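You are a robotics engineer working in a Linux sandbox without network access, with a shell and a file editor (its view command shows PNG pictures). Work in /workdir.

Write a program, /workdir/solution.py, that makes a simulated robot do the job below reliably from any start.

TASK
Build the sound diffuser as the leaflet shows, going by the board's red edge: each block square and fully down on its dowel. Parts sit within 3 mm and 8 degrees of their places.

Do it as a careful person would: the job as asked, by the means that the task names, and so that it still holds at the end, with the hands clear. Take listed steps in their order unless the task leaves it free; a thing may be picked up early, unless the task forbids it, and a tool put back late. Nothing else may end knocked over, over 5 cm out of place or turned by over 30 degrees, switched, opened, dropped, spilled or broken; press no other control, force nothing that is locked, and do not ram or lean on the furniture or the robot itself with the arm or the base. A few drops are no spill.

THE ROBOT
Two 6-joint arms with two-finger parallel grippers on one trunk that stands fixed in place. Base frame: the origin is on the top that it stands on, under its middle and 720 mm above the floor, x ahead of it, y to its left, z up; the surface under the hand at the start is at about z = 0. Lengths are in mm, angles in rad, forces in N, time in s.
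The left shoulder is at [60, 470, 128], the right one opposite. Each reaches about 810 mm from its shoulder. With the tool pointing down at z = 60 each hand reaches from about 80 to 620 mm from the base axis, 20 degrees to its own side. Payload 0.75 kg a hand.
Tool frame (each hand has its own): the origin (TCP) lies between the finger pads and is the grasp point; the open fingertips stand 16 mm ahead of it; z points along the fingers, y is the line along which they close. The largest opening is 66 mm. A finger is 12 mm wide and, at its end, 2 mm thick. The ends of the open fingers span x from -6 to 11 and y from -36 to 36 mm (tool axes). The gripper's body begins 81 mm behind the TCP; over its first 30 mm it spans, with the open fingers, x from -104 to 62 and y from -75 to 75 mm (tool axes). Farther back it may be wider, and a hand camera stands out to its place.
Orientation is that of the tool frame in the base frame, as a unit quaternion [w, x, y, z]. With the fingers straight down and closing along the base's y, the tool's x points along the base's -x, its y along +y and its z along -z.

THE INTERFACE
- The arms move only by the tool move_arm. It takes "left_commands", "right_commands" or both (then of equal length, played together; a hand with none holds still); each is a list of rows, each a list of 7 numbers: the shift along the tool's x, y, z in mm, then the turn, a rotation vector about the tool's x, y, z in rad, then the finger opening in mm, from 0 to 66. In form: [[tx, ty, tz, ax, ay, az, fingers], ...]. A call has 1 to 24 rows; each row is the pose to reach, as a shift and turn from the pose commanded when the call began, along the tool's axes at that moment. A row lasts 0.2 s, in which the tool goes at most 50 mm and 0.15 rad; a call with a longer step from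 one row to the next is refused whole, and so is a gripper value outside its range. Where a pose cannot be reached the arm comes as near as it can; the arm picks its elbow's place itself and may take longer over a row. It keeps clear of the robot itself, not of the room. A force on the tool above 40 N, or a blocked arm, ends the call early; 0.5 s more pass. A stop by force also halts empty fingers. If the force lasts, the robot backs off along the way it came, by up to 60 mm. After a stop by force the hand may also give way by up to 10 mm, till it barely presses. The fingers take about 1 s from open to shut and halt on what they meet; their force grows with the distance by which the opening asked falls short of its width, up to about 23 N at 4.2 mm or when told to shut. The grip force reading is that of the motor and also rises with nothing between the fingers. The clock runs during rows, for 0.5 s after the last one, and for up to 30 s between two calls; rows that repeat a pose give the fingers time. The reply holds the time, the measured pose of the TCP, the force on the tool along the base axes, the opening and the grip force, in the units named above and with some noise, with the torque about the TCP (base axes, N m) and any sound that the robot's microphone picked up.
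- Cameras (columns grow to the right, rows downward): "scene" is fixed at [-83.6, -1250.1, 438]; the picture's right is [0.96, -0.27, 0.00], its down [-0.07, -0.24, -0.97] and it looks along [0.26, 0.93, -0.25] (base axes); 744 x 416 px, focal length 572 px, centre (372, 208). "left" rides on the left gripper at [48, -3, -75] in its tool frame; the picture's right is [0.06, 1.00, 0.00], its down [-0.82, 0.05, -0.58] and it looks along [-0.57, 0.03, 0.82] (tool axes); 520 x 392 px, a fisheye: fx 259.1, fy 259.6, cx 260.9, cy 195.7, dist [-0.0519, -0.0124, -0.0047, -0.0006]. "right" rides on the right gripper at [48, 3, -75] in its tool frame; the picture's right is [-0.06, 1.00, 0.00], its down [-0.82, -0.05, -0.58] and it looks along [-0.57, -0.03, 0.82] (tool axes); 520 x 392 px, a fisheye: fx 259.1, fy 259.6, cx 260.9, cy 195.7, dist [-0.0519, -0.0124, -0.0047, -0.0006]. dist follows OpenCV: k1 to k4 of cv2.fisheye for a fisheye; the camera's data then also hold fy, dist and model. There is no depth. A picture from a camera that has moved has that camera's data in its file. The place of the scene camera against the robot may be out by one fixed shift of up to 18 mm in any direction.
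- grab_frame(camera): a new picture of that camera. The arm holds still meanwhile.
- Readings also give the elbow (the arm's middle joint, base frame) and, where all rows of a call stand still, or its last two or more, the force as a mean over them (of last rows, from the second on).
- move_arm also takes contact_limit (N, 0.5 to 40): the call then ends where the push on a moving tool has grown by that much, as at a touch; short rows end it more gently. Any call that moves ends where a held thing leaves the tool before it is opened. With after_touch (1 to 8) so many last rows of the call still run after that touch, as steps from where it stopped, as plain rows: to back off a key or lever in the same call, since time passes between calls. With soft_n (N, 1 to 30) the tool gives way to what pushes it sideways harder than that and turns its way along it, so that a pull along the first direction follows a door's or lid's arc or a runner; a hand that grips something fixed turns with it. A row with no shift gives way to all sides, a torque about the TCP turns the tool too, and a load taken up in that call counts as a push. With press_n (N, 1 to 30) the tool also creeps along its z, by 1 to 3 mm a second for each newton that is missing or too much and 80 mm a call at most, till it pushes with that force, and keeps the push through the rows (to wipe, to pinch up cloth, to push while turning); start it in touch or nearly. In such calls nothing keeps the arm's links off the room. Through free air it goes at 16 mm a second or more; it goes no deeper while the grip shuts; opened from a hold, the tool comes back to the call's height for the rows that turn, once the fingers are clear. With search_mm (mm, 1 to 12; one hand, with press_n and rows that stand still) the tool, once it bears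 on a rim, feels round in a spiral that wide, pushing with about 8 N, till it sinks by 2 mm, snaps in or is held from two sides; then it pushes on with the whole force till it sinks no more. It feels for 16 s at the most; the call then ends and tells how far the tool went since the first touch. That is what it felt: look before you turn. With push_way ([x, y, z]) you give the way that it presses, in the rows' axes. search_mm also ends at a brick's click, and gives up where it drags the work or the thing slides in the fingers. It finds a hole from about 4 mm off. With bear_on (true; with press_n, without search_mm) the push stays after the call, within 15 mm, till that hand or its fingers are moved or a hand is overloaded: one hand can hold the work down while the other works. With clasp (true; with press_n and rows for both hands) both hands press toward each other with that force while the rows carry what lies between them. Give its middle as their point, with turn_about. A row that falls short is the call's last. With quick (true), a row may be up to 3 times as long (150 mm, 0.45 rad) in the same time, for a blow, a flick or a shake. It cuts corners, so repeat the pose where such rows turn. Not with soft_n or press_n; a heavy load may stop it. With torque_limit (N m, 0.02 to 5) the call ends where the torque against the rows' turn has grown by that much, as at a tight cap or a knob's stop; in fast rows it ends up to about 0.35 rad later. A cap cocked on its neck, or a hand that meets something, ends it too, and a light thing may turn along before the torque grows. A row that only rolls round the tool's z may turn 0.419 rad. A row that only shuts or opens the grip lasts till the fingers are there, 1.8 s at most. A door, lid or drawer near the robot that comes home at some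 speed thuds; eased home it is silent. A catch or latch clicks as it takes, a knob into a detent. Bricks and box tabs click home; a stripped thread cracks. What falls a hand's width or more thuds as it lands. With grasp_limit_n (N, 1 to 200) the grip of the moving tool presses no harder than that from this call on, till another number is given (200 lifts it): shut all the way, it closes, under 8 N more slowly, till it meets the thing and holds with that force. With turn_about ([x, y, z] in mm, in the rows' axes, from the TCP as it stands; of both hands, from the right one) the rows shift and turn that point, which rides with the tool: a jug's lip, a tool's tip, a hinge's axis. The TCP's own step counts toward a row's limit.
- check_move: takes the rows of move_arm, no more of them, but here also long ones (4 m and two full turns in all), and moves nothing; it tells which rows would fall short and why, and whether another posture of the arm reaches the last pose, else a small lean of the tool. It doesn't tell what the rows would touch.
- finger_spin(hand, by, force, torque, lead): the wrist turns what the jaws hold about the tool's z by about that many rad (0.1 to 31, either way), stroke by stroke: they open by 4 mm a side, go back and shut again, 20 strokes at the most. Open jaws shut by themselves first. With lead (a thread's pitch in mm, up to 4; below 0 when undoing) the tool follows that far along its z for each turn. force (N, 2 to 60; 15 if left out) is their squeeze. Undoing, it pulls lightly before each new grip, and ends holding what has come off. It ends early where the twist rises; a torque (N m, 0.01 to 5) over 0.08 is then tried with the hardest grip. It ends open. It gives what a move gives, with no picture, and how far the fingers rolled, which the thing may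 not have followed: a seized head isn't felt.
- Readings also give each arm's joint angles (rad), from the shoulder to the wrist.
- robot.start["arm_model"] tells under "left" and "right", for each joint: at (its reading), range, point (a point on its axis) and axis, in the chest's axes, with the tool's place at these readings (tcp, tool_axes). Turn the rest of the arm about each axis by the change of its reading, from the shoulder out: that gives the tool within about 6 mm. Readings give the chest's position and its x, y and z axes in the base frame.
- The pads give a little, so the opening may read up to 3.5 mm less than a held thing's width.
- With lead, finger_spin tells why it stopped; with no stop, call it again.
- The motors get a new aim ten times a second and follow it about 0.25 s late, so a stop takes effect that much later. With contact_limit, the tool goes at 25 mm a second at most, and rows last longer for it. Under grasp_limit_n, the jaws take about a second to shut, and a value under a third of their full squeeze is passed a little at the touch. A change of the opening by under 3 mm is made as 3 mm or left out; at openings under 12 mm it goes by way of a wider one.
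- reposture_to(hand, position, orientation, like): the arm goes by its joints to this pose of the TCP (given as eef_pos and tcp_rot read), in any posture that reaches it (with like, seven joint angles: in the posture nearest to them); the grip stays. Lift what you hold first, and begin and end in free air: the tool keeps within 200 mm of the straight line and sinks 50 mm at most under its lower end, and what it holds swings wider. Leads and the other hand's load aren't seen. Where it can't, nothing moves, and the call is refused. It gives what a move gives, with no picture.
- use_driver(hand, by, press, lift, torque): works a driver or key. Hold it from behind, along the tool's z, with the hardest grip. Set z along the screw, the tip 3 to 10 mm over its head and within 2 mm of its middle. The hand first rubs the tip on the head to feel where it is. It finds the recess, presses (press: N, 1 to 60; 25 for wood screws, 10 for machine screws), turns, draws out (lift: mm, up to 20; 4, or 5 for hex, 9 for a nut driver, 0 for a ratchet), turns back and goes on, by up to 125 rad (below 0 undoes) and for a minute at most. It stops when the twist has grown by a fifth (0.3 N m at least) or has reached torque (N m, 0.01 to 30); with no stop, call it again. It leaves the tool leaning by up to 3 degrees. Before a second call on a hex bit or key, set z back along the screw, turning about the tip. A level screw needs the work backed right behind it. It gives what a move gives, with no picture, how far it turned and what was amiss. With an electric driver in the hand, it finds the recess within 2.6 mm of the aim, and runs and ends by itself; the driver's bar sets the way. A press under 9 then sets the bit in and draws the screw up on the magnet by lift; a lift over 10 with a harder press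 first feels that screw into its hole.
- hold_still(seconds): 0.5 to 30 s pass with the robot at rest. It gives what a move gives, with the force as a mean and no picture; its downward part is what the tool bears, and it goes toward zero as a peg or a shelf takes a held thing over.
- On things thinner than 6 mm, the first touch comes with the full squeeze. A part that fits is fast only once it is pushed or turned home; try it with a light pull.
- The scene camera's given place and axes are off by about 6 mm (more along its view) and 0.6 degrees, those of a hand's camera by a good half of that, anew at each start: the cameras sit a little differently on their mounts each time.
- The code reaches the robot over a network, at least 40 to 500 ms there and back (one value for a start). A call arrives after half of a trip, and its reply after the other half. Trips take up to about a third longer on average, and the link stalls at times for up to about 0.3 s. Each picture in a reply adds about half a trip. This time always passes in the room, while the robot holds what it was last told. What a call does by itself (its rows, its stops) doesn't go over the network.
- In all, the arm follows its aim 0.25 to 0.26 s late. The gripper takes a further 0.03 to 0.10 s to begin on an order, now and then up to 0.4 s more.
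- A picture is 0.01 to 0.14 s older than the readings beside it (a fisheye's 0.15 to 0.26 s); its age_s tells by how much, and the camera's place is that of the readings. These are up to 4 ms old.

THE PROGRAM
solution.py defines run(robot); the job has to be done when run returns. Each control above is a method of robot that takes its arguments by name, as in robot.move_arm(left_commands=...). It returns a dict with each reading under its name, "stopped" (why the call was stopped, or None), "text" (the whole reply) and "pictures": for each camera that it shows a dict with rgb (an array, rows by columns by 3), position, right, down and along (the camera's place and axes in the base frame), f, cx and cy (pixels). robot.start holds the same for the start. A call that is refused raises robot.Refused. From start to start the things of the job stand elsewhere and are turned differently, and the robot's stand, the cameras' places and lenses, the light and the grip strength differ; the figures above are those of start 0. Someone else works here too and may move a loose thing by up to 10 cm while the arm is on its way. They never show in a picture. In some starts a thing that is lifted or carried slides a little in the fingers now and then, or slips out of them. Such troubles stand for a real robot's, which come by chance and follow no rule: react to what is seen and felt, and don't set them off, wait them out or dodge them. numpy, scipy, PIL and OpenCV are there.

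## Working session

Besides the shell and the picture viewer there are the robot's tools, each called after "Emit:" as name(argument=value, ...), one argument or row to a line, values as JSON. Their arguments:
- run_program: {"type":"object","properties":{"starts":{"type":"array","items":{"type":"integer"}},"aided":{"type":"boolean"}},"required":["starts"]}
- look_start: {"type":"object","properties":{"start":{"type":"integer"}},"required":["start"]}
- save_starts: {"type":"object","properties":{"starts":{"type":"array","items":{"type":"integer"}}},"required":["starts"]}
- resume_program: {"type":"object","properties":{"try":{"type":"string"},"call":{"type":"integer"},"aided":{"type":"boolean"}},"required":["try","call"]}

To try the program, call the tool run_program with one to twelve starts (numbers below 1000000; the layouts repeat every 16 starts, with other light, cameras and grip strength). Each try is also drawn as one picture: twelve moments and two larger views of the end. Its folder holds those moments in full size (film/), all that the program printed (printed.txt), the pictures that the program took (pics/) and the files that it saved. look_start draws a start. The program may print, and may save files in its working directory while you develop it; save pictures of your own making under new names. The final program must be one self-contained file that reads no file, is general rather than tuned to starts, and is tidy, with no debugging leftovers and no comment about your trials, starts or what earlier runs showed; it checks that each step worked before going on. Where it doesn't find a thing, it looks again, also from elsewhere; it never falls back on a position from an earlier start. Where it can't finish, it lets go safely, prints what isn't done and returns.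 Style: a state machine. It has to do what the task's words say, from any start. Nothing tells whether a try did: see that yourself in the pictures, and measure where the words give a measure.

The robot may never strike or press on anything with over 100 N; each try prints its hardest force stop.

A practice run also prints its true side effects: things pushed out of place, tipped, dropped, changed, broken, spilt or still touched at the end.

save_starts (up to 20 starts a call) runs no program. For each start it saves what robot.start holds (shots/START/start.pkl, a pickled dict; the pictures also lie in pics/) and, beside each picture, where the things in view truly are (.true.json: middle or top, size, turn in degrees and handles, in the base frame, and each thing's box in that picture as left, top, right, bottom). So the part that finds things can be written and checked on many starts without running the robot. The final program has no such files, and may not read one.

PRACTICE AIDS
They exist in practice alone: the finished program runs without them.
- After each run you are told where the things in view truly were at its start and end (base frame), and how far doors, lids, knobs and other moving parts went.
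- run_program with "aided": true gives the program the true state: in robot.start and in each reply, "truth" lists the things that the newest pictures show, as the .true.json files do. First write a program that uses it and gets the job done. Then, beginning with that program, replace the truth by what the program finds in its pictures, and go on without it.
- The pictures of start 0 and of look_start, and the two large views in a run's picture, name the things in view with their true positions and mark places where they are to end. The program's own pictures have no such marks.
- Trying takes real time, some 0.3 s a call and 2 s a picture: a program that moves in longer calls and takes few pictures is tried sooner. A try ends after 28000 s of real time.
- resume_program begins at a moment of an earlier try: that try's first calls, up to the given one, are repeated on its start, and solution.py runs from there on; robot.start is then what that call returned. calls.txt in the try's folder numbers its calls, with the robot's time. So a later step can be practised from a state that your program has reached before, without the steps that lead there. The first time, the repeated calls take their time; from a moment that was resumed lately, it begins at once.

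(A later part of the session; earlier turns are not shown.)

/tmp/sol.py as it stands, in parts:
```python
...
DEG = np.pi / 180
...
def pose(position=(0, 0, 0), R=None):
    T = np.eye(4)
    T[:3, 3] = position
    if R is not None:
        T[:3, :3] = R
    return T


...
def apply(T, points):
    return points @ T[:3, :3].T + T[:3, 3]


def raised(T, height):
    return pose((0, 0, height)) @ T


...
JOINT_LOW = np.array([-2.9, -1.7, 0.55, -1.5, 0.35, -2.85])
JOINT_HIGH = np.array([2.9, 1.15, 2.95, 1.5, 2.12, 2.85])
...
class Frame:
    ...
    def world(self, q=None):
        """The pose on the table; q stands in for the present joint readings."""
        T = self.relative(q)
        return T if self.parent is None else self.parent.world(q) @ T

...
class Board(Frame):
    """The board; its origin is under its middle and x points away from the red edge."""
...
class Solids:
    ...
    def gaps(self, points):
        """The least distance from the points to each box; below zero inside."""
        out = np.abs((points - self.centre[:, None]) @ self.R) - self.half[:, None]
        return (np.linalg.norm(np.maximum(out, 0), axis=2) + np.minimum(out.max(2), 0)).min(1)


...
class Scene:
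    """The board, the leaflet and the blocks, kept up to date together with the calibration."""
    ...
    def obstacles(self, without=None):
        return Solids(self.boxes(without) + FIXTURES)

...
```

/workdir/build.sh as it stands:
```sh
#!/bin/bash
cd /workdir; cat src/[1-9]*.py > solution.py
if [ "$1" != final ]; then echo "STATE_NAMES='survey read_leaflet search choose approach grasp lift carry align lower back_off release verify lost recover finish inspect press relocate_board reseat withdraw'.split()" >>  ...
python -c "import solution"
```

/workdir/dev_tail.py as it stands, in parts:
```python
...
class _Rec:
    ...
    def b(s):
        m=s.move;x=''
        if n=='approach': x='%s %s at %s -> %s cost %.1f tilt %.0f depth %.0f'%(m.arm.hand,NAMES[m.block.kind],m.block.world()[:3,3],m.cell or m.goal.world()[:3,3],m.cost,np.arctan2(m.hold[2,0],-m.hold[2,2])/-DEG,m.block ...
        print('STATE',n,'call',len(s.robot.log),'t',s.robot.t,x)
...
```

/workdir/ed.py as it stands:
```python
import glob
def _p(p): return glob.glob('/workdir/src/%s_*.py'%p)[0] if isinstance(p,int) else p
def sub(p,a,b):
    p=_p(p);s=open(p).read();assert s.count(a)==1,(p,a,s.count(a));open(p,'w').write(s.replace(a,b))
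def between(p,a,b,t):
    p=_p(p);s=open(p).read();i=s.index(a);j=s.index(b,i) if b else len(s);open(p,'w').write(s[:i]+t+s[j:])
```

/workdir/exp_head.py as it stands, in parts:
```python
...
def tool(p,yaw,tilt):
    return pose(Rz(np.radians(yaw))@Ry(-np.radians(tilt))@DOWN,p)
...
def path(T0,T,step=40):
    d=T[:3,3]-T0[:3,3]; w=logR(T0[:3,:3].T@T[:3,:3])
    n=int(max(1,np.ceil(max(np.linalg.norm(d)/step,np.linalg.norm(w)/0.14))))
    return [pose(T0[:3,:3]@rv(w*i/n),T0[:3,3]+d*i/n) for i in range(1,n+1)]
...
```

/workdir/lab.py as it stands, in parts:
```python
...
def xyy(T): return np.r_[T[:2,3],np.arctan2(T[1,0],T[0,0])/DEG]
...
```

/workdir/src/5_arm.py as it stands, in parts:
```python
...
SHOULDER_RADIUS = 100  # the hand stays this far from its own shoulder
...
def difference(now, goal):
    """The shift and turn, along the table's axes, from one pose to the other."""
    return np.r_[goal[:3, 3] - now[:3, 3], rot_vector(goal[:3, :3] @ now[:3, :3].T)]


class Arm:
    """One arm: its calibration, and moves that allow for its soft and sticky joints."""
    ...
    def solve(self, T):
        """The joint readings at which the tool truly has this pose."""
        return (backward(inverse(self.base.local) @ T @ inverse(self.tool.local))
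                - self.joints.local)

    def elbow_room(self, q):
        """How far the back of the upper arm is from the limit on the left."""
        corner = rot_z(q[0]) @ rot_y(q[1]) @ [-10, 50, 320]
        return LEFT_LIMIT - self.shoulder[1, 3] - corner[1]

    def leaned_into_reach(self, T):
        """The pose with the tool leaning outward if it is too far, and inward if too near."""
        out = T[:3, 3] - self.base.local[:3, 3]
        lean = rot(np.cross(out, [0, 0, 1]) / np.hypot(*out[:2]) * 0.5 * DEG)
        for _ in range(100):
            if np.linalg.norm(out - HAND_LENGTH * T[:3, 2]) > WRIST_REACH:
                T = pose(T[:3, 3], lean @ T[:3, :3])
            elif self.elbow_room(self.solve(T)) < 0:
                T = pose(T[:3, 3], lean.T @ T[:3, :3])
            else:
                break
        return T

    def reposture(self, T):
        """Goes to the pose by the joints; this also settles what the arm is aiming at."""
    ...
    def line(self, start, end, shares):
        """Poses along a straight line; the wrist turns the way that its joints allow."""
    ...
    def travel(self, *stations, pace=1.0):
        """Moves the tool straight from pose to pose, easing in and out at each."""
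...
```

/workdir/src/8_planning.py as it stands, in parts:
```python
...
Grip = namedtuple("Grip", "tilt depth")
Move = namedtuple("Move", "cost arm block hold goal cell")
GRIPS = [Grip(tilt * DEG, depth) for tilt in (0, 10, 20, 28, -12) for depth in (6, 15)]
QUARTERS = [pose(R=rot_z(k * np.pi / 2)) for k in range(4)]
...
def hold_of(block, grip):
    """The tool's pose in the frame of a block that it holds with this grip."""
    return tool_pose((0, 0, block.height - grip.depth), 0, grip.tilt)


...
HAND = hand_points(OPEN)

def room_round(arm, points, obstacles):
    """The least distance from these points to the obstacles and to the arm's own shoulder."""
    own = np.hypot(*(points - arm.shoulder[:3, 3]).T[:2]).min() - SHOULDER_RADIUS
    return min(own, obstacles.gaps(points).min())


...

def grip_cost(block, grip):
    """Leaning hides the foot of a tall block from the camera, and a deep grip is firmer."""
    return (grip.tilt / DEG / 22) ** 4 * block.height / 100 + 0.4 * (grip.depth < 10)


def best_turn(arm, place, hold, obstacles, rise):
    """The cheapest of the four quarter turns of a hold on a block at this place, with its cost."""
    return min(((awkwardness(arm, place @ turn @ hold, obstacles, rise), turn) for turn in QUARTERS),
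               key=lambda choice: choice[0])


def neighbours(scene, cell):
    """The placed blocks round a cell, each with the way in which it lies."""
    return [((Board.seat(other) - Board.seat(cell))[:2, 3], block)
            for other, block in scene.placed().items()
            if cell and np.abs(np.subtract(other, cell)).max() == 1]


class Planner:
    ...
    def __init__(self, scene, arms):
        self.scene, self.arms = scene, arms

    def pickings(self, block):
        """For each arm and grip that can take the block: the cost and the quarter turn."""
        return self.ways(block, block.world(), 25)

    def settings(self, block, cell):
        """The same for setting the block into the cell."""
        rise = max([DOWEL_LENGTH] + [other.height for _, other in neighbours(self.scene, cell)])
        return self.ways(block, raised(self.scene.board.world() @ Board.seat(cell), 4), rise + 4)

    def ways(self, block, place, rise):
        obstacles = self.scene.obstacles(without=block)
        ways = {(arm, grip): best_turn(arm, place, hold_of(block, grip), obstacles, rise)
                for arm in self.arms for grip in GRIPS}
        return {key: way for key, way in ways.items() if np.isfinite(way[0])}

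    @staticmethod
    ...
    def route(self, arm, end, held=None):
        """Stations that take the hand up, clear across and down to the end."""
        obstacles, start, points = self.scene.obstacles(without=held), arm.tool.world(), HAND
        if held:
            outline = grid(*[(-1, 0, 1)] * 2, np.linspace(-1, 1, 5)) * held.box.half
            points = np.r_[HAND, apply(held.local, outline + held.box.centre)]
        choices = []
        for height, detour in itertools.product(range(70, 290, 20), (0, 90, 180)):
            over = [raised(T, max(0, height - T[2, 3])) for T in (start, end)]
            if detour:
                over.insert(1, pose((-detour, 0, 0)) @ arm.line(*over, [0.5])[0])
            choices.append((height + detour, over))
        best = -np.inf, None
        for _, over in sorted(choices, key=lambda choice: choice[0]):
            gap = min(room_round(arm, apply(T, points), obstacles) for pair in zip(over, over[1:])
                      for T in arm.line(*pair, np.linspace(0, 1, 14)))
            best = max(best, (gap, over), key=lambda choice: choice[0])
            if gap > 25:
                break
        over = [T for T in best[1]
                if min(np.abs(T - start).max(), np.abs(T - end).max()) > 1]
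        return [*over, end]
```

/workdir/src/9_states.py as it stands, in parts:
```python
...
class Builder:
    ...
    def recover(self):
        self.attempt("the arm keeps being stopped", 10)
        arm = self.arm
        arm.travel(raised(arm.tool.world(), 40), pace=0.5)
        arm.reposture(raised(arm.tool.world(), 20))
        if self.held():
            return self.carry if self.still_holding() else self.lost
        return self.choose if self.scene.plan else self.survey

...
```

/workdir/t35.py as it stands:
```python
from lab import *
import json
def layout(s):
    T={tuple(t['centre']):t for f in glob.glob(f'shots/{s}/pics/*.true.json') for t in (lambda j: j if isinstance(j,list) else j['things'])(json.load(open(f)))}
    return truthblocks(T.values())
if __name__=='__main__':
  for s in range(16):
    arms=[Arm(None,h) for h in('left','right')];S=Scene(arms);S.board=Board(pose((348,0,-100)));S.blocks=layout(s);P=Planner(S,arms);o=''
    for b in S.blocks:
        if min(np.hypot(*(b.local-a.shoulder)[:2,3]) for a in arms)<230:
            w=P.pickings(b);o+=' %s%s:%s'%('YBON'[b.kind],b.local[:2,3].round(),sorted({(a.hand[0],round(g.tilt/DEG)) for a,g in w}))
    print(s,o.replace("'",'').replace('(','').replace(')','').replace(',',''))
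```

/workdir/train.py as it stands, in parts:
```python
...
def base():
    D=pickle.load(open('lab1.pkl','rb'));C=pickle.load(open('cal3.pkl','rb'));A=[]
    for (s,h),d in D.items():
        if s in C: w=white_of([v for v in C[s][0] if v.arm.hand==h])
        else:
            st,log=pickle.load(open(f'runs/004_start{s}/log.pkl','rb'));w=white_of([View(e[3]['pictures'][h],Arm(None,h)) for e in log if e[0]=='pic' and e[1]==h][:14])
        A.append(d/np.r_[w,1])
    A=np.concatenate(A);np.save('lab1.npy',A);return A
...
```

View /workdir/start0/pics/000_scene.png

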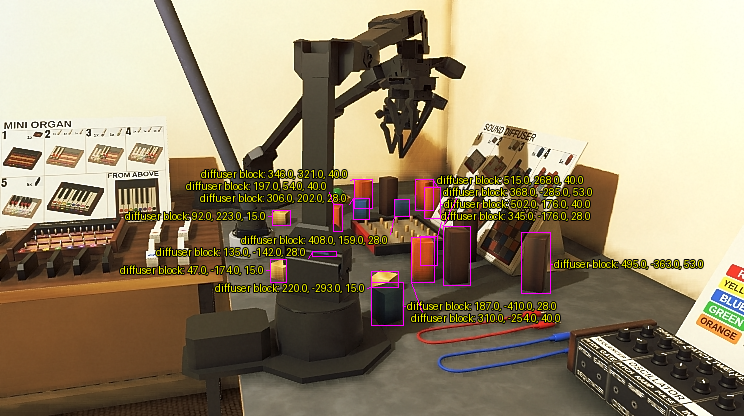

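```bash
cd /workdir && export OMP_NUM_THREADS=1 && cat > t36.py <<'E'
from t35 import *
for s,xy in((0,(187,-410)),(8,(179,-405)),(5,(216,-445))):
    a=Arm(None,'right');S=Scene([a]);S.board=Board(pose((348,0,-100)));S.blocks=layout(s);b=min(S.blocks,key=lambda b:np.hypot(*(b.local[:2,3]-xy)));O=S.obstacles(b);print(s,xyy(b.local))
    for t in(-45,-35,-25,-12,0,10,20,28,40):
        o=''
        for Q in QUARTERS:
            T=b.local@Q@hold_of(b,Grip(t*DEG,6));q=np.array([a.solve(raised(T,h)) for h in(0,25)]);P=apply(T,HAND)
            o+=' | own %3.0f gap %3.0f slack %5.2f'%(np.hypot(*(P-a.shoulder[:3,3]).T[:2]).min(),O.gaps(P).min(),min((q-JOINT_LOW).min(),(JOINT_HIGH-q).min()))
        print('%3d'%t,o)
E
python t36.py; grep -n "body" runs/017_start24/printed.txt | head -3 | cut -c1-400; grep -n "STATE approach" runs/017_start24/printed.txt | tail -3
```

```text
0 [ 187. -410.  110.]
-45  | own  80 gap  24 slack  0.35 | own   2 gap  33 slack -0.18 | own  68 gap  33 slack  0.28 | own 122 gap  30 slack  0.54
-35  | own  73 gap  34 slack  0.31 | own   5 gap  34 slack -0.09 | own  65 gap  34 slack  0.26 | own 123 gap  34 slack  0.53
-25  | own  68 gap  33 slack  0.28 | own   7 gap  33 slack -0.01 | own  65 gap  33 slack  0.24 | own 109 gap  33 slack  0.45
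-12  | own  65 gap  33 slack  0.25 | own  12 gap  33 slack -0.15 | own  65 gap  33 slack  0.23 | own  92 gap  33 slack  0.34
  0  | own  65 gap  33 slack  0.23 | own  36 gap  33 slack -0.20 | own  65 gap  33 slack  0.23 | own  78 gap  33 slack  0.23
 10  | own  65 gap  32 slack  0.23 | own  52 gap  32 slack -0.23 | own  65 gap  32 slack  0.25 | own  63 gap  32 slack  0.14
 20  | own  65 gap  31 slack  0.23 | own  70 gap  31 slack -0.24 | own  66 gap  31 slack  0.27 | own  51 gap  31 slack  0.05
 28  | own  65 gap  30 slack  0.25 | own  86 gap  30 slack -0.25 | own  69 gap  30 slack  0.29 | own  43 gap  30 slack -0.03
 40  | own  66 gap  30 slack  0.25 | own 112 gap  30 slack -0.26 | own  76 gap  30 slack  0.20 | own  35 gap  30 slack -0.14
8 [ 179. -405. -106.]
-45  | own  29 gap   8 slack -0.01 | own 101 gap   3 slack  0.49 | own 101 gap  -7 slack  0.49 | own  29 gap   8 slack -0.02
-35  | own  34 gap   9 slack -0.01 | own 102 gap   9 slack  0.42 | own 102 gap   9 slack  0.42 | own  34 gap   9 slack -0.01
-25  | own  41 gap   8 slack  0.02 | own  99 gap   8 slack  0.35 | own  99 gap   8 slack  0.35 | own  42 gap   8 slack  0.02
-12  | own  54 gap   8 slack  0.09 | own  85 gap   8 slack  0.25 | own  84 gap   8 slack  0.25 | own  55 gap   8 slack  0.09
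  0  | own  67 gap   8 slack  0.17 | own  69 gap   8 slack  0.17 | own  69 gap   8 slack  0.17 | own  66 gap   8 slack  0.17
 10  | own  67 gap   7 slack  0.24 | own  57 gap   7 slack  0.10 | own  56 gap   7 slack  0.10 | own  66 gap   7 slack  0.24
 20  | own  71 gap   6 slack  0.11 | own  46 gap   6 slack  0.04 | own  46 gap   6 slack  0.05 | own  70 gap   6 slack  0.11
 28  | own  78 gap   5 slack  0.03 | own  39 gap   5 slack  0.01 | own  39 gap   5 slack  0.01 | own  78 gap   5 slack  0.03
 40  | own  95 gap   0 slack -0.06 | own  31 gap   5 slack -0.02 | own  31 gap   5 slack -0.01 | own  95 gap   5 slack -0.06
5 [ 216. -445.  -31.]
-45  | own 125 gap  33 slack  0.58 | own 123 gap -15 slack  0.57 | own  52 gap  33 slack  0.01 | own  52 gap  33 slack  0.08
-35  | own 125 gap  34 slack  0.54 | own 123 gap -16 slack  0.51 | own  58 gap  34 slack  0.05 | own  56 gap  34 slack  0.11
-25  | own 123 gap  33 slack  0.47 | own 114 gap  -2 slack  0.44 | own  66 gap  33 slack  0.11 | own  62 gap  33 slack  0.14
-12  | own 110 gap  33 slack  0.37 | own 100 gap  27 slack  0.36 | own  72 gap  33 slack  0.19 | own  73 gap  33 slack  0.21
  0  | own  95 gap  33 slack  0.28 | own  85 gap  33 slack  0.28 | own  74 gap  33 slack  0.28 | own  85 gap  33 slack  0.28
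 10  | own  82 gap  32 slack  0.21 | own  74 gap  32 slack  0.22 | own  79 gap  32 slack  0.23 | own  92 gap  32 slack  0.34
 20  | own  71 gap  31 slack  0.14 | own  66 gap  31 slack  0.17 | own  88 gap  31 slack  0.11 | own  96 gap  31 slack  0.21
 28  | own  64 gap  30 slack  0.09 | own  60 gap  30 slack  0.13 | own  98 gap  30 slack  0.04 | own 103 gap  27 slack  0.12
 40  | own  55 gap  30 slack  0.03 | own  54 gap  30 slack  0.09 | own 118 gap  30 slack -0.03 | own 117 gap  10 slack  0.03
43:  !! 103 right hand out of reach, approached as far as the arm can row 22 (row 22: the arm would meet the robot's body; short by 6.0 mm and 0.0 rad)
47:  !! 106 right hand out of reach, approached as far as the arm can row 5 (row 5: the arm would meet the robot's body; short by 5.0 mm and 0.0 rad)
51:  !! 109 right hand out of reach, approached as far as the arm can row 5 (row 5: the arm would meet the robot's body; short by 4.0 mm and 0.0 rad)
62:STATE approach call 117 t 248.9 right yellow at [ 181.3 -406.5    0. ] -> (2, 4) cost 3.1 tilt -12 depth 6
66:STATE approach call 120 t 254.0 right yellow at [ 181.3 -406.5    0. ] -> (2, 4) cost 3.1 tilt -12 depth 6
70:STATE approach call 123 t 259.3 right yellow at [ 181.3 -406.5    0. ] -> (2, 4) cost 3.1 tilt -12 depth 6
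```

```bash
cd /workdir && export OMP_NUM_THREADS=1 && cat > /tmp/e.py <<'E'
import sys;sys.path.insert(0,'/workdir')
from ed import *
sub(8,"(0, 10, 20, 28, -12)","(0, 10, 20, 28, -12, -28)")
between(8,"def room_round(","def grip_cost(","")
between(8,"def best_turn(","def neighbours(","")
sub(8,"""        self.scene, self.arms = scene, arms
""","""        self.scene, self.arms = scene, arms
        self.stops = []  # tool poses at which a move has failed

    def awkwardness(self, arm, T, obstacles, rise):
        \"\"\"What it costs to bring the tool straight down to T from rise above; inf if it can't.\"\"\"
        q = np.array([arm.solve(raised(T, height)) for height in (0, rise)])
        slack = min((q - JOINT_LOW).min(), (JOINT_HIGH - q).min())
        if slack < 0 or arm.elbow_room(q[1]) < 0:
            return np.inf
        gap, own = obstacles.gaps(apply(T, HAND)).min(), arm.shoulder_room(apply(T, HAND))
        if gap < 2.5 or own < -20:
            return np.inf
        stops = sum((np.abs(difference(T, stop)) < [25, 25, 150, 0.1, 0.1, 0.1]).all()
                    for stop in self.stops)
        return (6 / min(gap, 25) + max(0, 10 - own) / 8 + 0.15 / (slack + 0.1)
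                + 0.1 * abs(q[0, 5]) + 3 * stops)
""")
sub(8,"""        obstacles = self.scene.obstacles(without=block)
        ways = {(arm, grip): best_turn(arm, place, hold_of(block, grip), obstacles, rise)
                for arm in self.arms for grip in GRIPS}
        return {key: way for key, way in ways.items() if np.isfinite(way[0])}
""","""        obstacles, ways = self.scene.obstacles(without=block), {}
        for arm, grip in itertools.product(self.arms, GRIPS):
            costs = [self.awkwardness(arm, place @ turn @ hold_of(block, grip), obstacles, rise)
                     for turn in QUARTERS]
            if np.isfinite(min(costs)):
                ways[arm, grip] = min(costs), QUARTERS[np.argmin(costs)]
        return ways
""")
sub(8,"""            gap = min(room_round(arm, apply(T, points), obstacles) for pair in zip(over, over[1:])
                      for T in arm.line(*pair, np.linspace(0, 1, 14)))
""","""            swept = np.concatenate([apply(T, points) for pair in zip(over, over[1:])
                                    for T in arm.line(*pair, np.linspace(0, 1, 14))])
            gap = min(obstacles.gaps(swept).min(), arm.shoulder_room(swept))
""")
sub(5,"""    def leaned_into_reach(""","""    def shoulder_room(self, points):
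        return np.hypot(*(points - self.base.local[:3, 3]).T[:2]).min() - SHOULDER_RADIUS

    def leaned_into_reach(""")
sub(9,"""        arm.travel(raised(arm.tool.world(), 40), pace=0.5)
        arm.reposture(raised(arm.tool.world(), 20))
""","""        self.planner.stops.append(arm.tool.world())
        rise = np.clip(200 - arm.tool.world()[2, 3], 0, 60)
        arm.travel(raised(arm.tool.world(), rise), pace=0.5)
        arm.reposture(arm.tool.world())
""")
E
python /tmp/e.py && ./build.sh && python t35.py
```

```text
0  B[ 187. -410.]:[r -28 r -12]
1 
2 
3  Y[ 219. -308.]:[r -28 r -12 r 0 r 10 r 20 r 28]
4  Y[203. 321.]:[l -28 l -12 l 0 l 10 l 20 l 28]
5  Y[128. 280.]:[l -28 l -12 l 10 l 20 l 28] B[ 216. -445.]:[r -28 r -12 r 0 r 10 r 20 r 28]
6  Y[180. 299.]:[l -28 l -12 l 0 l 10 l 20 l 28]
7  Y[139. 281.]:[l -28 l -12 l 0 l 10 l 20 l 28]
8  Y[267. 401.]:[l -28 l -12 l 0 l 10 l 20 l 28] Y[ 168. -307.]:[r -28 r -12 r 0 r 10 r 20 r 28] Y[ 179. -405.]:[r -28 r -12]
9  Y[114. 280.]:[l -28 l -12 l 10 l 20 l 28]
10  Y[123. 259.]:[l -28 l -12 l 0 l 10 l 20 l 28]
11  Y[ 167. -329.]:[r -28 r -12 r 0 r 10 r 20 r 28] Y[211. 347.]:[l -28 l -12 l 0 l 10 l 20 l 28]
12  Y[185. 340.]:[l -28 l -12 l 10 l 20 l 28]
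13  Y[163. 334.]:[l -28 l -12 l 10 l 20 l 28]
14  Y[219. 324.]:[l -28 l -12 l 0 l 10 l 20 l 28] Y[ 194. -310.]:[r -28 r -12 r 0 r 10 r 20 r 28]
15  Y[207. 345.]:[l -28 l -12 l 0 l 10 l 20 l 28] Y[ 249. -365.]:[r -28 r -12 r 0 r 10 r 20 r 28]
```

Emit:
run_program(
  starts=[32,33,37,38,40,42,46,47,34,35,36,39],
)

```text
start 32: the program ran to its end; ended at 941 s after 602 calls; force stops 0; side effects: none; picture: runs/019_start32/film.png
truly, at the start (base frame, mm): diffuser block middle [92.0, 223.0, 15.0], turned 155.0 degrees; diffuser block middle [47.0, -174.0, 15.0], turned -54.0 degrees; diffuser block middle [220.0, -293.0, 15.0], turned 136.0 degrees; diffuser block middle [221.0, 256.0, 15.0], turned 32.0 degrees; diffuser block middle [345.0, -176.0, 28.0], turned -82.0 degrees; diffuser block middle [408.0, 159.0, 28.0], turned -105.0 degrees; diffuser block middle [306.0, 202.0, 28.0], turned 64.0 degrees; diffuser block middle [135.0, -142.0, 28.0], turned -36.0 degrees; diffuser block middle [187.0, -410.0, 28.0], turned 110.0 degrees; diffuser block middle [197.0, 54.0, 40.0], turned -23.0 degrees; diffuser block middle [346.0, 321.0, 40.0], turned -69.0 degrees; diffuser block middle [515.0, 268.0, 40.0], turned -60.0 degrees; diffuser block middle [310.0, -254.0, 40.0], turned 78.0 degrees; diffuser block middle [502.0, 176.0, 40.0], turned -107.0 degrees; diffuser block middle [495.0, -363.0, 53.0], turned -134.0 degrees; diffuser block middle [368.0, -285.0, 53.0], turned -3.0 degrees
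truly, at the end (base frame, mm): diffuser block middle [408.0, 0.0, 33.0], turned 91.0 degrees; diffuser block middle [328.0, -40.0, 33.0], turned -90.0 degrees; diffuser block middle [368.0, -80.0, 33.0], turned -180.0 degrees; diffuser block middle [328.0, 80.0, 33.0], turned 0.0 degrees; diffuser block middle [328.0, 0.0, 46.0], turned 0.0 degrees; diffuser block middle [408.0, 80.0, 46.0], turned 90.0 degrees; diffuser block middle [288.0, 80.0, 46.0], turned 90.0 degrees; diffuser block middle [288.0, -80.0, 46.0], turned -90.0 degrees; diffuser block middle [408.0, -80.0, 46.0], turned -89.0 degrees; diffuser block middle [408.0, -40.0, 58.0], turned -1.0 degrees; diffuser block middle [288.0, 40.0, 58.0], turned -90.0 degrees; diffuser block middle [368.0, 80.0, 58.0], turned 0.0 degrees; diffuser block middle [328.0, -80.0, 58.0], turned -89.0 degrees; diffuser block middle [368.0, 0.0, 58.0], turned 1.0 degrees; diffuser block middle [328.0, 40.0, 71.0], turned -90.0 degrees; diffuser block middle [368.0, -40.0, 71.0], turned -180.0 degrees

start 33: the program ran to its end; ended at 983 s after 559 calls; force stops 0; side effects: none; picture: runs/019_start33/film.png
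truly, at the start (base frame, mm): diffuser block middle [278.0, 321.0, 15.0], turned -55.0 degrees; diffuser block middle [265.0, -170.0, 15.0], turned -25.0 degrees; diffuser block middle [238.0, -323.0, 15.0], turned 64.0 degrees; diffuser block middle [184.0, 191.0, 15.0], turned 87.0 degrees; diffuser block middle [391.0, -176.0, 28.0], turned 99.0 degrees; diffuser block middle [325.0, 235.0, 28.0], turned 18.0 degrees; diffuser block middle [155.0, 74.0, 28.0], turned 119.0 degrees; diffuser block middle [158.0, -200.0, 28.0], turned -99.0 degrees; diffuser block middle [404.0, -367.0, 28.0], turned -36.0 degrees; diffuser block middle [293.0, 175.0, 40.0], turned -90.0 degrees; diffuser block middle [341.0, 408.0, 40.0], turned -97.0 degrees; diffuser block middle [572.0, 284.0, 40.0], turned 99.0 degrees; diffuser block middle [321.0, -250.0, 40.0], turned -77.0 degrees; diffuser block middle [430.0, 180.0, 40.0], turned -3.0 degrees; diffuser block middle [316.0, -320.0, 53.0], turned -169.0 degrees; diffuser block middle [446.0, -255.0, 53.0], turned -93.0 degrees
truly, at the end (base frame, mm): diffuser block middle [328.0, 80.0, 33.0], turned -91.0 degrees; diffuser block middle [328.0, -40.0, 33.0], turned -90.0 degrees; diffuser block middle [368.0, -80.0, 33.0], turned 0.0 degrees; diffuser block middle [408.0, 0.0, 33.0], turned 0.0 degrees; diffuser block middle [328.0, 0.0, 46.0], turned -180.0 degrees; diffuser block middle [288.0, 80.0, 46.0], turned 0.0 degrees; diffuser block middle [408.0, 80.0, 46.0], turned 90.0 degrees; diffuser block middle [408.0, -80.0, 46.0], turned 180.0 degrees; diffuser block middle [288.0, -80.0, 46.0], turned 0.0 degrees; diffuser block middle [368.0, 80.0, 58.0], turned -1.0 degrees; diffuser block middle [288.0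, 40.0, 58.0], turned -180.0 degrees; diffuser block middle [408.0, -40.0, 58.0], turned 91.0 degrees; diffuser block middle [328.0, -80.0, 58.0], turned 0.0 degrees; diffuser block middle [368.0, 0.0, 58.0], turned -90.0 degrees; diffuser block middle [316.0, -320.0, 53.0], turned -169.0 degrees; diffuser block middle [446.0, -255.0, 53.0], turned -93.0 degrees

start 37: the program ran to its end; ended at 995 s after 577 calls; force stops 0; side effects: none; picture: runs/019_start37/film.png
truly, at the start (base frame, mm): diffuser block middle [129.0, 280.0, 15.0], turned 110.0 degrees; diffuser block middle [101.0, -136.0, 15.0], turned -51.0 degrees; diffuser block middle [245.0, -249.0, 15.0], turned 138.0 degrees; diffuser block middle [104.0, 130.0, 15.0], turned 100.0 degrees; diffuser block middle [330.0, -248.0, 28.0], turned -84.0 degrees; diffuser block middle [338.0, 207.0, 28.0], turned -134.0 degrees; diffuser block middle [165.0, -40.0, 28.0], turned 135.0 degrees; diffuser block middle [178.0, -123.0, 28.0], turned 156.0 degrees; diffuser block middle [216.0, -445.0, 28.0], turned -31.0 degrees; diffuser block middle [304.0, 109.0, 40.0], turned -73.0 degrees; diffuser block middle [311.0, 327.0, 40.0], turned -9.0 degrees; diffuser block middle [495.0, 297.0, 40.0], turned -76.0 degrees; diffuser block middle [301.0, -339.0, 40.0], turned -122.0 degrees; diffuser block middle [368.0, 113.0, 40.0], turned -91.0 degrees; diffuser block middle [443.0, -361.0, 53.0], turned 1.0 degrees; diffuser block middle [402.0, -307.0, 53.0], turned -90.0 degrees
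truly, at the end (base frame, mm): diffuser block middle [328.0, 30.0, 33.0], turned 90.0 degrees; diffuser block middle [328.0, -90.0, 33.0], turned 0.0 degrees; diffuser block middle [368.0, -130.0, 33.0], turned -180.0 degrees; diffuser block middle [288.0, -130.0, 46.0], turned 180.0 degrees; diffuser block middle [288.0, 30.0, 46.0], turned -90.0 degrees; diffuser block middle [408.0, 30.0, 46.0], turned 91.0 degrees; diffuser block middle [328.0, -50.0, 46.0], turned -179.0 degrees; diffuser block middle [408.0, -130.0, 46.0], turned 1.0 degrees; diffuser block middle [328.0, -130.0, 58.0], turned -89.0 degrees; diffuser block middle [368.0, 30.0, 58.0], turned 0.0 degrees; diffuser block middle [288.0, -10.0, 58.0], turned 180.0 degrees; diffuser block middle [408.0, -90.0, 58.0], turned -90.0 degrees; diffuser block middle [368.0, -50.0, 58.0], turned -180.0 degrees; diffuser block middle [408.0, -10.0, 71.0], turned 0.0 degrees; diffuser block middle [368.0, -90.0, 71.0], turned -90.0 degrees; diffuser block middle [328.0, -10.0, 71.0], turned -89.0 degrees

start 38: the program ran to its end; ended at 1082 s after 604 calls; force stops 0; side effects: none; picture: runs/019_start38/film.png
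truly, at the start (base frame, mm): diffuser block middle [180.0, 299.0, 15.0], turned -9.0 degrees; diffuser block middle [277.0, -100.0, 15.0], turned -178.0 degrees; diffuser block middle [265.0, -160.0, 15.0], turned -94.0 degrees; diffuser block middle [246.0, 279.0, 15.0], turned -114.0 degrees; diffuser block middle [203.0, 53.0, 28.0], turned -80.0 degrees; diffuser block middle [329.0, 354.0, 28.0], turned -93.0 degrees; diffuser block middle [113.0, 200.0, 28.0], turned -71.0 degrees; diffuser block middle [196.0, -95.0, 28.0], turned -61.0 degrees; diffuser block middle [312.0, -277.0, 28.0], turned 89.0 degrees; diffuser block middle [351.0, 263.0, 40.0], turned -99.0 degrees; diffuser block middle [391.0, 436.0, 40.0], turned -85.0 degrees; diffuser block middle [518.0, 419.0, 40.0], turned 103.0 degrees; diffuser block middle [367.0, -181.0, 40.0], turned -162.0 degrees; diffuser block middle [443.0, 260.0, 40.0], turned 26.0 degrees; diffuser block middle [422.0, -299.0, 53.0], turned 23.0 degrees; diffuser block middle [398.0, -116.0, 53.0], turned -108.0 degrees
truly, at the end (base frame, mm): diffuser block middle [328.0, 180.0, 33.0], turned 0.0 degrees; diffuser block middle [368.0, 20.0, 33.0], turned 179.0 degrees; diffuser block middle [328.0, 60.0, 33.0], turned 91.0 degrees; diffuser block middle [408.0, 100.0, 33.0], turned -90.0 degrees; diffuser block middle [328.0, 100.0, 46.0], turned -90.0 degrees; diffuser block middle [408.0, 180.0, 46.0], turned -90.0 degrees; diffuser block middle [288.0, 180.0, 46.0], turned 1.0 degrees; diffuser block middle [408.0, 20.0, 46.0], turned 0.0 degrees; diffuser block middle [288.0, 20.0, 46.0], turned 0.0 degrees; diffuser block middle [368.0, 180.0, 58.0], turned -90.0 degrees; diffuser block middle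 [368.0, 100.0, 58.0], turned -90.0 degrees; diffuser block middle [288.0, 140.0, 58.0], turned 0.0 degrees; diffuser block middle [328.0, 20.0, 58.0], turned 90.0 degrees; diffuser block middle [408.0, 60.0, 58.0], turned -179.0 degrees; diffuser block middle [368.0, 60.0, 71.0], turned 0.0 degrees; diffuser block middle [288.0, 100.0, 71.0], turned 0.0 degrees

start 40: the program ran to its end; ended at 320 s after 176 calls; force stops 0; side effects: none; picture: runs/019_start40/film.png
truly, at the start (base frame, mm): diffuser block middle [267.0, 401.0, 15.0], turned 144.0 degrees; diffuser block middle [168.0, -307.0, 15.0], turned -92.0 degrees; diffuser block middle [179.0, -405.0, 15.0], turned -106.0 degrees; diffuser block middle [178.0, 234.0, 15.0], turned 115.0 degrees; diffuser block middle [312.0, -213.0, 28.0], turned -112.0 degrees; diffuser block middle [322.0, 218.0, 28.0], turned -126.0 degrees; diffuser block middle [173.0, 19.0, 28.0], turned 24.0 degrees; diffuser block middle [231.0, -237.0, 28.0], turned -67.0 degrees; diffuser block middle [354.0, -481.0, 28.0], turned 4.0 degrees; diffuser block middle [294.0, 128.0, 40.0], turned -147.0 degrees; diffuser block middle [315.0, 313.0, 40.0], turned -4.0 degrees; diffuser block middle [515.0, 318.0, 40.0], turned 172.0 degrees; diffuser block middle [310.0, -339.0, 40.0], turned 55.0 degrees; diffuser block middle [384.0, 139.0, 40.0], turned -107.0 degrees; diffuser block middle [396.0, -368.0, 53.0], turned 96.0 degrees; diffuser block middle [484.0, -235.0, 53.0], turned 129.0 degrees
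truly, at the end (base frame, mm): diffuser block middle [408.0, -48.0, 33.0], turned -94.0 degrees; diffuser block middle [369.0, -128.0, 33.0], turned -89.0 degrees; diffuser block middle [179.0, -405.0, 15.0], turned -106.0 degrees; diffuser block middle [327.0, 31.0, 33.0], turned 91.0 degrees; diffuser block middle [312.0, -213.0, 28.0], turned -112.0 degrees; diffuser block middle [322.0, 218.0, 28.0], turned -126.0 degrees; diffuser block middle [173.0, 19.0, 28.0], turned 24.0 degrees; diffuser block middle [231.0, -237.0, 28.0], turned -67.0 degrees; diffuser block middle [354.0, -481.0, 28.0], turned 4.0 degrees; diffuser block middle [294.0, 128.0, 40.0], turned -147.0 degrees; diffuser block middle [315.0, 313.0, 40.0], turned -4.0 degrees; diffuser block middle [515.0, 318.0, 40.0], turned 172.0 degrees; diffuser block middle [310.0, -339.0, 40.0], turned 55.0 degrees; diffuser block middle [384.0, 139.0, 40.0], turned -107.0 degrees; diffuser block middle [396.0, -368.0, 53.0], turned 96.0 degrees; diffuser block middle [484.0, -235.0, 53.0], turned 129.0 degrees

start 42: the program ran to its end; ended at 946 s after 604 calls; force stops 0; side effects: none; picture: runs/019_start42/film.png
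truly, at the start (base frame, mm): diffuser block middle [123.0, 259.0, 15.0], turned 100.0 degrees; diffuser block middle [135.0, -193.0, 15.0], turned 98.0 degrees; diffuser block middle [295.0, -276.0, 15.0], turned 43.0 degrees; diffuser block middle [279.0, 254.0, 15.0], turned -119.0 degrees; diffuser block middle [328.0, -177.0, 28.0], turned -127.0 degrees; diffuser block middle [348.0, 244.0, 28.0], turned -80.0 degrees; diffuser block middle [186.0, 83.0, 28.0], turned 33.0 degrees; diffuser block middle [122.0, -87.0, 28.0], turned 104.0 degrees; diffuser block middle [287.0, -424.0, 28.0], turned 87.0 degrees; diffuser block middle [380.0, 181.0, 40.0], turned -100.0 degrees; diffuser block middle [267.0, 355.0, 40.0], turned -107.0 degrees; diffuser block middle [388.0, 328.0, 40.0], turned -8.0 degrees; diffuser block middle [421.0, -212.0, 40.0], turned -64.0 degrees; diffuser block middle [475.0, 161.0, 40.0], turned -90.0 degrees; diffuser block middle [494.0, -342.0, 53.0], turned -117.0 degrees; diffuser block middle [386.0, -294.0, 53.0], turned -84.0 degrees
truly, at the end (base frame, mm): diffuser block middle [408.0, 0.0, 33.0], turned 0.0 degrees; diffuser block middle [328.0, -40.0, 33.0], turned 90.0 degrees; diffuser block middle [368.0, -80.0, 33.0], turned 0.0 degrees; diffuser block middle [328.0, 80.0, 33.0], turned -180.0 degrees; diffuser block middle [328.0, 0.0, 46.0], turned -90.0 degrees; diffuser block middle [408.0, 80.0, 46.0], turned -90.0 degrees; diffuser block middle [288.0, 80.0, 46.0], turned 90.0 degrees; diffuser block middle [408.0, -80.0, 46.0], turned 0.0 degrees; diffuser block middle [288.0, -80.0, 46.0], turned 90.0 degrees; diffuser block middle [408.0, -40.0, 58.0], turned -179.0 degrees; diffuser block middle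 [368.0, 80.0, 58.0], turned -90.0 degrees; diffuser block middle [288.0, 40.0, 58.0], turned -91.0 degrees; diffuser block middle [328.0, -80.0, 58.0], turned 90.0 degrees; diffuser block middle [368.0, 0.0, 58.0], turned 178.0 degrees; diffuser block middle [288.0, 0.0, 71.0], turned 0.0 degrees; diffuser block middle [368.0, -40.0, 71.0], turned -180.0 degrees

start 46: the program ran to its end; ended at 1049 s after 601 calls; force stops 0; side effects: none; picture: runs/019_start46/film.png
truly, at the start (base frame, mm): diffuser block middle [219.0, 324.0, 15.0], turned 139.0 degrees; diffuser block middle [295.0, -286.0, 15.0], turned -60.0 degrees; diffuser block middle [194.0, -310.0, 15.0], turned 175.0 degrees; diffuser block middle [364.0, 179.0, 15.0], turned -122.0 degrees; diffuser block middle [189.0, -62.0, 28.0], turned -138.0 degrees; diffuser block middle [359.0, 274.0, 28.0], turned 8.0 degrees; diffuser block middle [169.0, 157.0, 28.0], turned -177.0 degrees; diffuser block middle [290.0, -176.0, 28.0], turned 47.0 degrees; diffuser block middle [464.0, -237.0, 28.0], turned 8.0 degrees; diffuser block middle [301.0, 164.0, 40.0], turned -99.0 degrees; diffuser block middle [292.0, 343.0, 40.0], turned 84.0 degrees; diffuser block middle [561.0, 259.0, 40.0], turned -31.0 degrees; diffuser block middle [376.0, -278.0, 40.0], turned -75.0 degrees; diffuser block middle [434.0, 213.0, 40.0], turned -89.0 degrees; diffuser block middle [348.0, -409.0, 53.0], turned -79.0 degrees; diffuser block middle [394.0, -218.0, 53.0], turned 95.0 degrees
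truly, at the end (base frame, mm): diffuser block middle [328.0, 80.0, 33.0], turned 0.0 degrees; diffuser block middle [328.0, -40.0, 33.0], turned 1.0 degrees; diffuser block middle [368.0, -80.0, 33.0], turned -180.0 degrees; diffuser block middle [408.0, 0.0, 33.0], turned 0.0 degrees; diffuser block middle [288.0, -80.0, 46.0], turned 180.0 degrees; diffuser block middle [288.0, 80.0, 46.0], turned 91.0 degrees; diffuser block middle [408.0, 80.0, 46.0], turned 180.0 degrees; diffuser block middle [408.0, -80.0, 46.0], turned 1.0 degrees; diffuser block middle [328.0, 0.0, 46.0], turned 1.0 degrees; diffuser block middle [368.0, 80.0, 58.0], turned -90.0 degrees; diffuser block middle [368.0, 0.0, 58.0], turned -89.0 degrees; diffuser block middle [408.0, -40.0, 58.0], turned 0.0 degrees; diffuser block middle [328.0, -80.0, 58.0], turned -179.0 degrees; diffuser block middle [288.0, 40.0, 58.0], turned -179.0 degrees; diffuser block middle [368.0, -40.0, 71.0], turned -180.0 degrees; diffuser block middle [288.0, 0.0, 71.0], turned -180.0 degrees

start 47: the program ran to its end; ended at 932 s after 577 calls; force stops 0; side effects: none; picture: runs/019_start47/film.png
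truly, at the start (base frame, mm): diffuser block middle [207.0, 345.0, 15.0], turned -92.0 degrees; diffuser block middle [185.0, -261.0, 15.0], turned -93.0 degrees; diffuser block middle [249.0, -365.0, 15.0], turned 122.0 degrees; diffuser block middle [119.0, 153.0, 15.0], turned 6.0 degrees; diffuser block middle [316.0, -209.0, 28.0], turned -90.0 degrees; diffuser block middle [312.0, 275.0, 28.0], turned -80.0 degrees; diffuser block middle [187.0, 87.0, 28.0], turned 49.0 degrees; diffuser block middle [161.0, -130.0, 28.0], turned -57.0 degrees; diffuser block middle [399.0, -395.0, 28.0], turned -163.0 degrees; diffuser block middle [304.0, 184.0, 40.0], turned -79.0 degrees; diffuser block middle [358.0, 369.0, 40.0], turned 164.0 degrees; diffuser block middle [581.0, 337.0, 40.0], turned 91.0 degrees; diffuser block middle [435.0, -305.0, 40.0], turned 4.0 degrees; diffuser block middle [454.0, 166.0, 40.0], turned -92.0 degrees; diffuser block middle [569.0, -344.0, 53.0], turned 10.0 degrees; diffuser block middle [503.0, -300.0, 53.0], turned 72.0 degrees
truly, at the end (base frame, mm): diffuser block middle [328.0, -40.0, 33.0], turned -90.0 degrees; diffuser block middle [368.0, -80.0, 33.0], turned -180.0 degrees; diffuser block middle [328.0, 80.0, 33.0], turned 0.0 degrees; diffuser block middle [328.0, 0.0, 46.0], turned 1.0 degrees; diffuser block middle [408.0, 80.0, 46.0], turned 179.0 degrees; diffuser block middle [288.0, 80.0, 46.0], turned 91.0 degrees; diffuser block middle [288.0, -80.0, 46.0], turned 180.0 degrees; diffuser block middle [408.0, -80.0, 46.0], turned -180.0 degrees; diffuser block middle [368.0, 80.0, 58.0], turned 0.0 degrees; diffuser block middle [368.0, 0.0, 58.0], turned 0.0 degrees; diffuser block middle [408.0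, -40.0, 58.0], turned 91.0 degrees; diffuser block middle [328.0, -80.0, 58.0], turned -180.0 degrees; diffuser block middle [288.0, 40.0, 58.0], turned -90.0 degrees; diffuser block middle [368.0, -40.0, 71.0], turned 90.0 degrees; diffuser block middle [328.0, 40.0, 71.0], turned 89.0 degrees; diffuser block middle [408.0, 40.0, 71.0], turned 1.0 degrees

start 34: the program ran to its end; ended at 985 s after 586 calls; force stops 0; side effects: none; picture: runs/019_start34/film.png
truly, at the start (base frame, mm): diffuser block middle [117.0, 173.0, 15.0], turned 137.0 degrees; diffuser block middle [71.0, -227.0, 15.0], turned -12.0 degrees; diffuser block middle [348.0, -442.0, 15.0], turned -125.0 degrees; diffuser block middle [265.0, 247.0, 15.0], turned 16.0 degrees; diffuser block middle [320.0, -221.0, 28.0], turned -71.0 degrees; diffuser block middle [354.0, 190.0, 28.0], turned -74.0 degrees; diffuser block middle [118.0, -10.0, 28.0], turned -60.0 degrees; diffuser block middle [162.0, -192.0, 28.0], turned -117.0 degrees; diffuser block middle [427.0, -412.0, 28.0], turned 47.0 degrees; diffuser block middle [349.0, 115.0, 40.0], turned 86.0 degrees; diffuser block middle [371.0, 264.0, 40.0], turned -87.0 degrees; diffuser block middle [607.0, 330.0, 40.0], turned 63.0 degrees; diffuser block middle [309.0, -294.0, 40.0], turned -66.0 degrees; diffuser block middle [464.0, 118.0, 40.0], turned 169.0 degrees; diffuser block middle [504.0, -365.0, 53.0], turned 116.0 degrees; diffuser block middle [496.0, -203.0, 53.0], turned -101.0 degrees
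truly, at the end (base frame, mm): diffuser block middle [407.0, -50.0, 33.0], turned -90.0 degrees; diffuser block middle [368.0, -130.0, 33.0], turned 0.0 degrees; diffuser block middle [328.0, -90.0, 33.0], turned 0.0 degrees; diffuser block middle [327.0, 30.0, 33.0], turned 0.0 degrees; diffuser block middle [288.0, -130.0, 46.0], turned 179.0 degrees; diffuser block middle [287.0, 30.0, 46.0], turned 0.0 degrees; diffuser block middle [408.0, 30.0, 46.0], turned 180.0 degrees; diffuser block middle [408.0, -130.0, 46.0], turned 180.0 degrees; diffuser block middle [327.0, -50.0, 46.0], turned 90.0 degrees; diffuser block middle [408.0, -90.0, 58.0], turned 90.0 degrees; diffuser block middle [367.0, 30.0, 58.0], turned -90.0 degrees; diffuser block middle [368.0, -50.0, 58.0], turned 1.0 degrees; diffuser block middle [328.0, -130.0, 58.0], turned 90.0 degrees; diffuser block middle [288.0, -10.0, 58.0], turned 90.0 degrees; diffuser block middle [368.0, -90.0, 71.0], turned 179.0 degrees; diffuser block middle [408.0, -10.0, 71.0], turned -90.0 degrees

start 35: the program ran to its end; ended at 1004 s after 642 calls; force stops 0; side effects: none; picture: runs/019_start35/film.png
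truly, at the start (base frame, mm): diffuser block middle [103.0, 185.0, 15.0], turned 120.0 degrees; diffuser block middle [141.0, -238.0, 15.0], turned -135.0 degrees; diffuser block middle [219.0, -308.0, 15.0], turned -79.0 degrees; diffuser block middle [154.0, 255.0, 15.0], turned -39.0 degrees; diffuser block middle [339.0, -173.0, 28.0], turned -104.0 degrees; diffuser block middle [259.0, 180.0, 28.0], turned -177.0 degrees; diffuser block middle [138.0, 112.0, 28.0], turned 63.0 degrees; diffuser block middle [133.0, -77.0, 28.0], turned 136.0 degrees; diffuser block middle [354.0, -390.0, 28.0], turned -146.0 degrees; diffuser block middle [319.0, 168.0, 40.0], turned -167.0 degrees; diffuser block middle [324.0, 301.0, 40.0], turned -67.0 degrees; diffuser block middle [512.0, 339.0, 40.0], turned -113.0 degrees; diffuser block middle [324.0, -264.0, 40.0], turned -108.0 degrees; diffuser block middle [419.0, 194.0, 40.0], turned -112.0 degrees; diffuser block middle [400.0, -306.0, 53.0], turned -126.0 degrees; diffuser block middle [550.0, -214.0, 53.0], turned -58.0 degrees
truly, at the end (base frame, mm): diffuser block middle [328.0, 80.0, 33.0], turned 90.0 degrees; diffuser block middle [328.0, -40.0, 33.0], turned -90.0 degrees; diffuser block middle [368.0, -80.0, 33.0], turned 1.0 degrees; diffuser block middle [328.0, 0.0, 46.0], turned 0.0 degrees; diffuser block middle [408.0, 80.0, 46.0], turned 90.0 degrees; diffuser block middle [288.0, 80.0, 46.0], turned -179.0 degrees; diffuser block middle [288.0, -80.0, 46.0], turned 90.0 degrees; diffuser block middle [408.0, -80.0, 46.0], turned -179.0 degrees; diffuser block middle [368.0, 0.0, 58.0], turned 89.0 degrees; diffuser block middle [368.0, 80.0, 58.0], turned 0.0 degrees; diffuser block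 middle [408.0, -40.0, 58.0], turned -88.0 degrees; diffuser block middle [328.0, -80.0, 58.0], turned 91.0 degrees; diffuser block middle [288.0, 40.0, 58.0], turned 90.0 degrees; diffuser block middle [368.0, -40.0, 71.0], turned -89.0 degrees; diffuser block middle [328.0, 40.0, 71.0], turned 0.0 degrees; diffuser block middle [408.0, 40.0, 71.0], turned -179.0 degrees

start 36: the program ran to its end; ended at 906 s after 601 calls; force stops 0; side effects: none; picture: runs/019_start36/film.png
truly, at the start (base frame, mm): diffuser block middle [309.0, 440.0, 15.0], turned 10.0 degrees; diffuser block middle [102.0, -50.0, 15.0], turned 165.0 degrees; diffuser block middle [200.0, -194.0, 15.0], turned -92.0 degrees; diffuser block middle [203.0, 321.0, 15.0], turned -99.0 degrees; diffuser block middle [268.0, -174.0, 28.0], turned 17.0 degrees; diffuser block middle [292.0, 270.0, 28.0], turned 173.0 degrees; diffuser block middle [211.0, 161.0, 28.0], turned 67.0 degrees; diffuser block middle [175.0, 19.0, 28.0], turned 98.0 degrees; diffuser block middle [326.0, -320.0, 28.0], turned -65.0 degrees; diffuser block middle [287.0, 206.0, 40.0], turned -85.0 degrees; diffuser block middle [315.0, 365.0, 40.0], turned 116.0 degrees; diffuser block middle [393.0, 436.0, 40.0], turned -62.0 degrees; diffuser block middle [353.0, -205.0, 40.0], turned -59.0 degrees; diffuser block middle [464.0, 242.0, 40.0], turned 113.0 degrees; diffuser block middle [419.0, -296.0, 53.0], turned -9.0 degrees; diffuser block middle [421.0, -209.0, 53.0], turned -71.0 degrees
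truly, at the end (base frame, mm): diffuser block middle [328.0, 130.0, 33.0], turned 180.0 degrees; diffuser block middle [408.0, 50.0, 33.0], turned -180.0 degrees; diffuser block middle [368.0, -30.0, 33.0], turned 0.0 degrees; diffuser block middle [328.0, 10.0, 33.0], turned 180.0 degrees; diffuser block middle [288.0, -30.0, 46.0], turned -90.0 degrees; diffuser block middle [328.0, 50.0, 46.0], turned -180.0 degrees; diffuser block middle [408.0, 130.0, 46.0], turned 91.0 degrees; diffuser block middle [288.0, 130.0, 46.0], turned 180.0 degrees; diffuser block middle [408.0, -30.0, 46.0], turned -90.0 degrees; diffuser block middle [368.0, 130.0, 58.0], turned 0.0 degrees; diffuser block middle [408.0, 10.0, 58.0], turned -2.0 degrees; diffuser block middle [288.0, 90.0, 58.0], turned 180.0 degrees; diffuser block middle [328.0, -30.0, 58.0], turned -90.0 degrees; diffuser block middle [368.0, 50.0, 58.0], turned -1.0 degrees; diffuser block middle [288.0, 50.0, 71.0], turned 0.0 degrees; diffuser block middle [368.0, 10.0, 71.0], turned -90.0 degrees

start 39: the program ran to its end; ended at 1140 s after 567 calls; force stops 0; side effects: none; picture: runs/019_start39/film.png
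truly, at the start (base frame, mm): diffuser block middle [293.0, 342.0, 15.0], turned -174.0 degrees; diffuser block middle [169.0, -176.0, 15.0], turned -72.0 degrees; diffuser block middle [245.0, -226.0, 15.0], turned 66.0 degrees; diffuser block middle [139.0, 281.0, 15.0], turned 149.0 degrees; diffuser block middle [267.0, -102.0, 28.0], turned -1.0 degrees; diffuser block middle [384.0, 331.0, 28.0], turned -80.0 degrees; diffuser block middle [216.0, 180.0, 28.0], turned -84.0 degrees; diffuser block middle [154.0, -36.0, 28.0], turned -36.0 degrees; diffuser block middle [377.0, -352.0, 28.0], turned -137.0 degrees; diffuser block middle [250.0, 249.0, 40.0], turned -119.0 degrees; diffuser block middle [314.0, 402.0, 40.0], turned 170.0 degrees; diffuser block middle [484.0, 391.0, 40.0], turned 171.0 degrees; diffuser block middle [321.0, -194.0, 40.0], turned 104.0 degrees; diffuser block middle [407.0, 217.0, 40.0], turned 61.0 degrees; diffuser block middle [509.0, -214.0, 53.0], turned -116.0 degrees; diffuser block middle [441.0, -242.0, 53.0], turned 68.0 degrees
truly, at the end (base frame, mm): diffuser block middle [328.0, 130.0, 33.0], turned -180.0 degrees; diffuser block middle [368.0, -30.0, 33.0], turned -90.0 degrees; diffuser block middle [328.0, 10.0, 33.0], turned 91.0 degrees; diffuser block middle [408.0, 50.0, 33.0], turned 180.0 degrees; diffuser block middle [288.0, -30.0, 46.0], turned -89.0 degrees; diffuser block middle [408.0, 130.0, 46.0], turned -90.0 degrees; diffuser block middle [288.0, 130.0, 46.0], turned 1.0 degrees; diffuser block middle [328.0, 50.0, 46.0], turned -90.0 degrees; diffuser block middle [408.0, -30.0, 46.0], turned 91.0 degrees; diffuser block middle [368.0, 50.0, 58.0], turned 90.0 degrees; diffuser block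 middle [288.0, 90.0, 58.0], turned 91.0 degrees; diffuser block middle [408.0, 10.0, 58.0], turned -178.0 degrees; diffuser block middle [328.0, -30.0, 58.0], turned -89.0 degrees; diffuser block middle [368.0, 130.0, 58.0], turned 90.0 degrees; diffuser block middle [368.0, 10.0, 71.0], turned -90.0 degrees; diffuser block middle [288.0, 50.0, 71.0], turned -179.0 degrees
```

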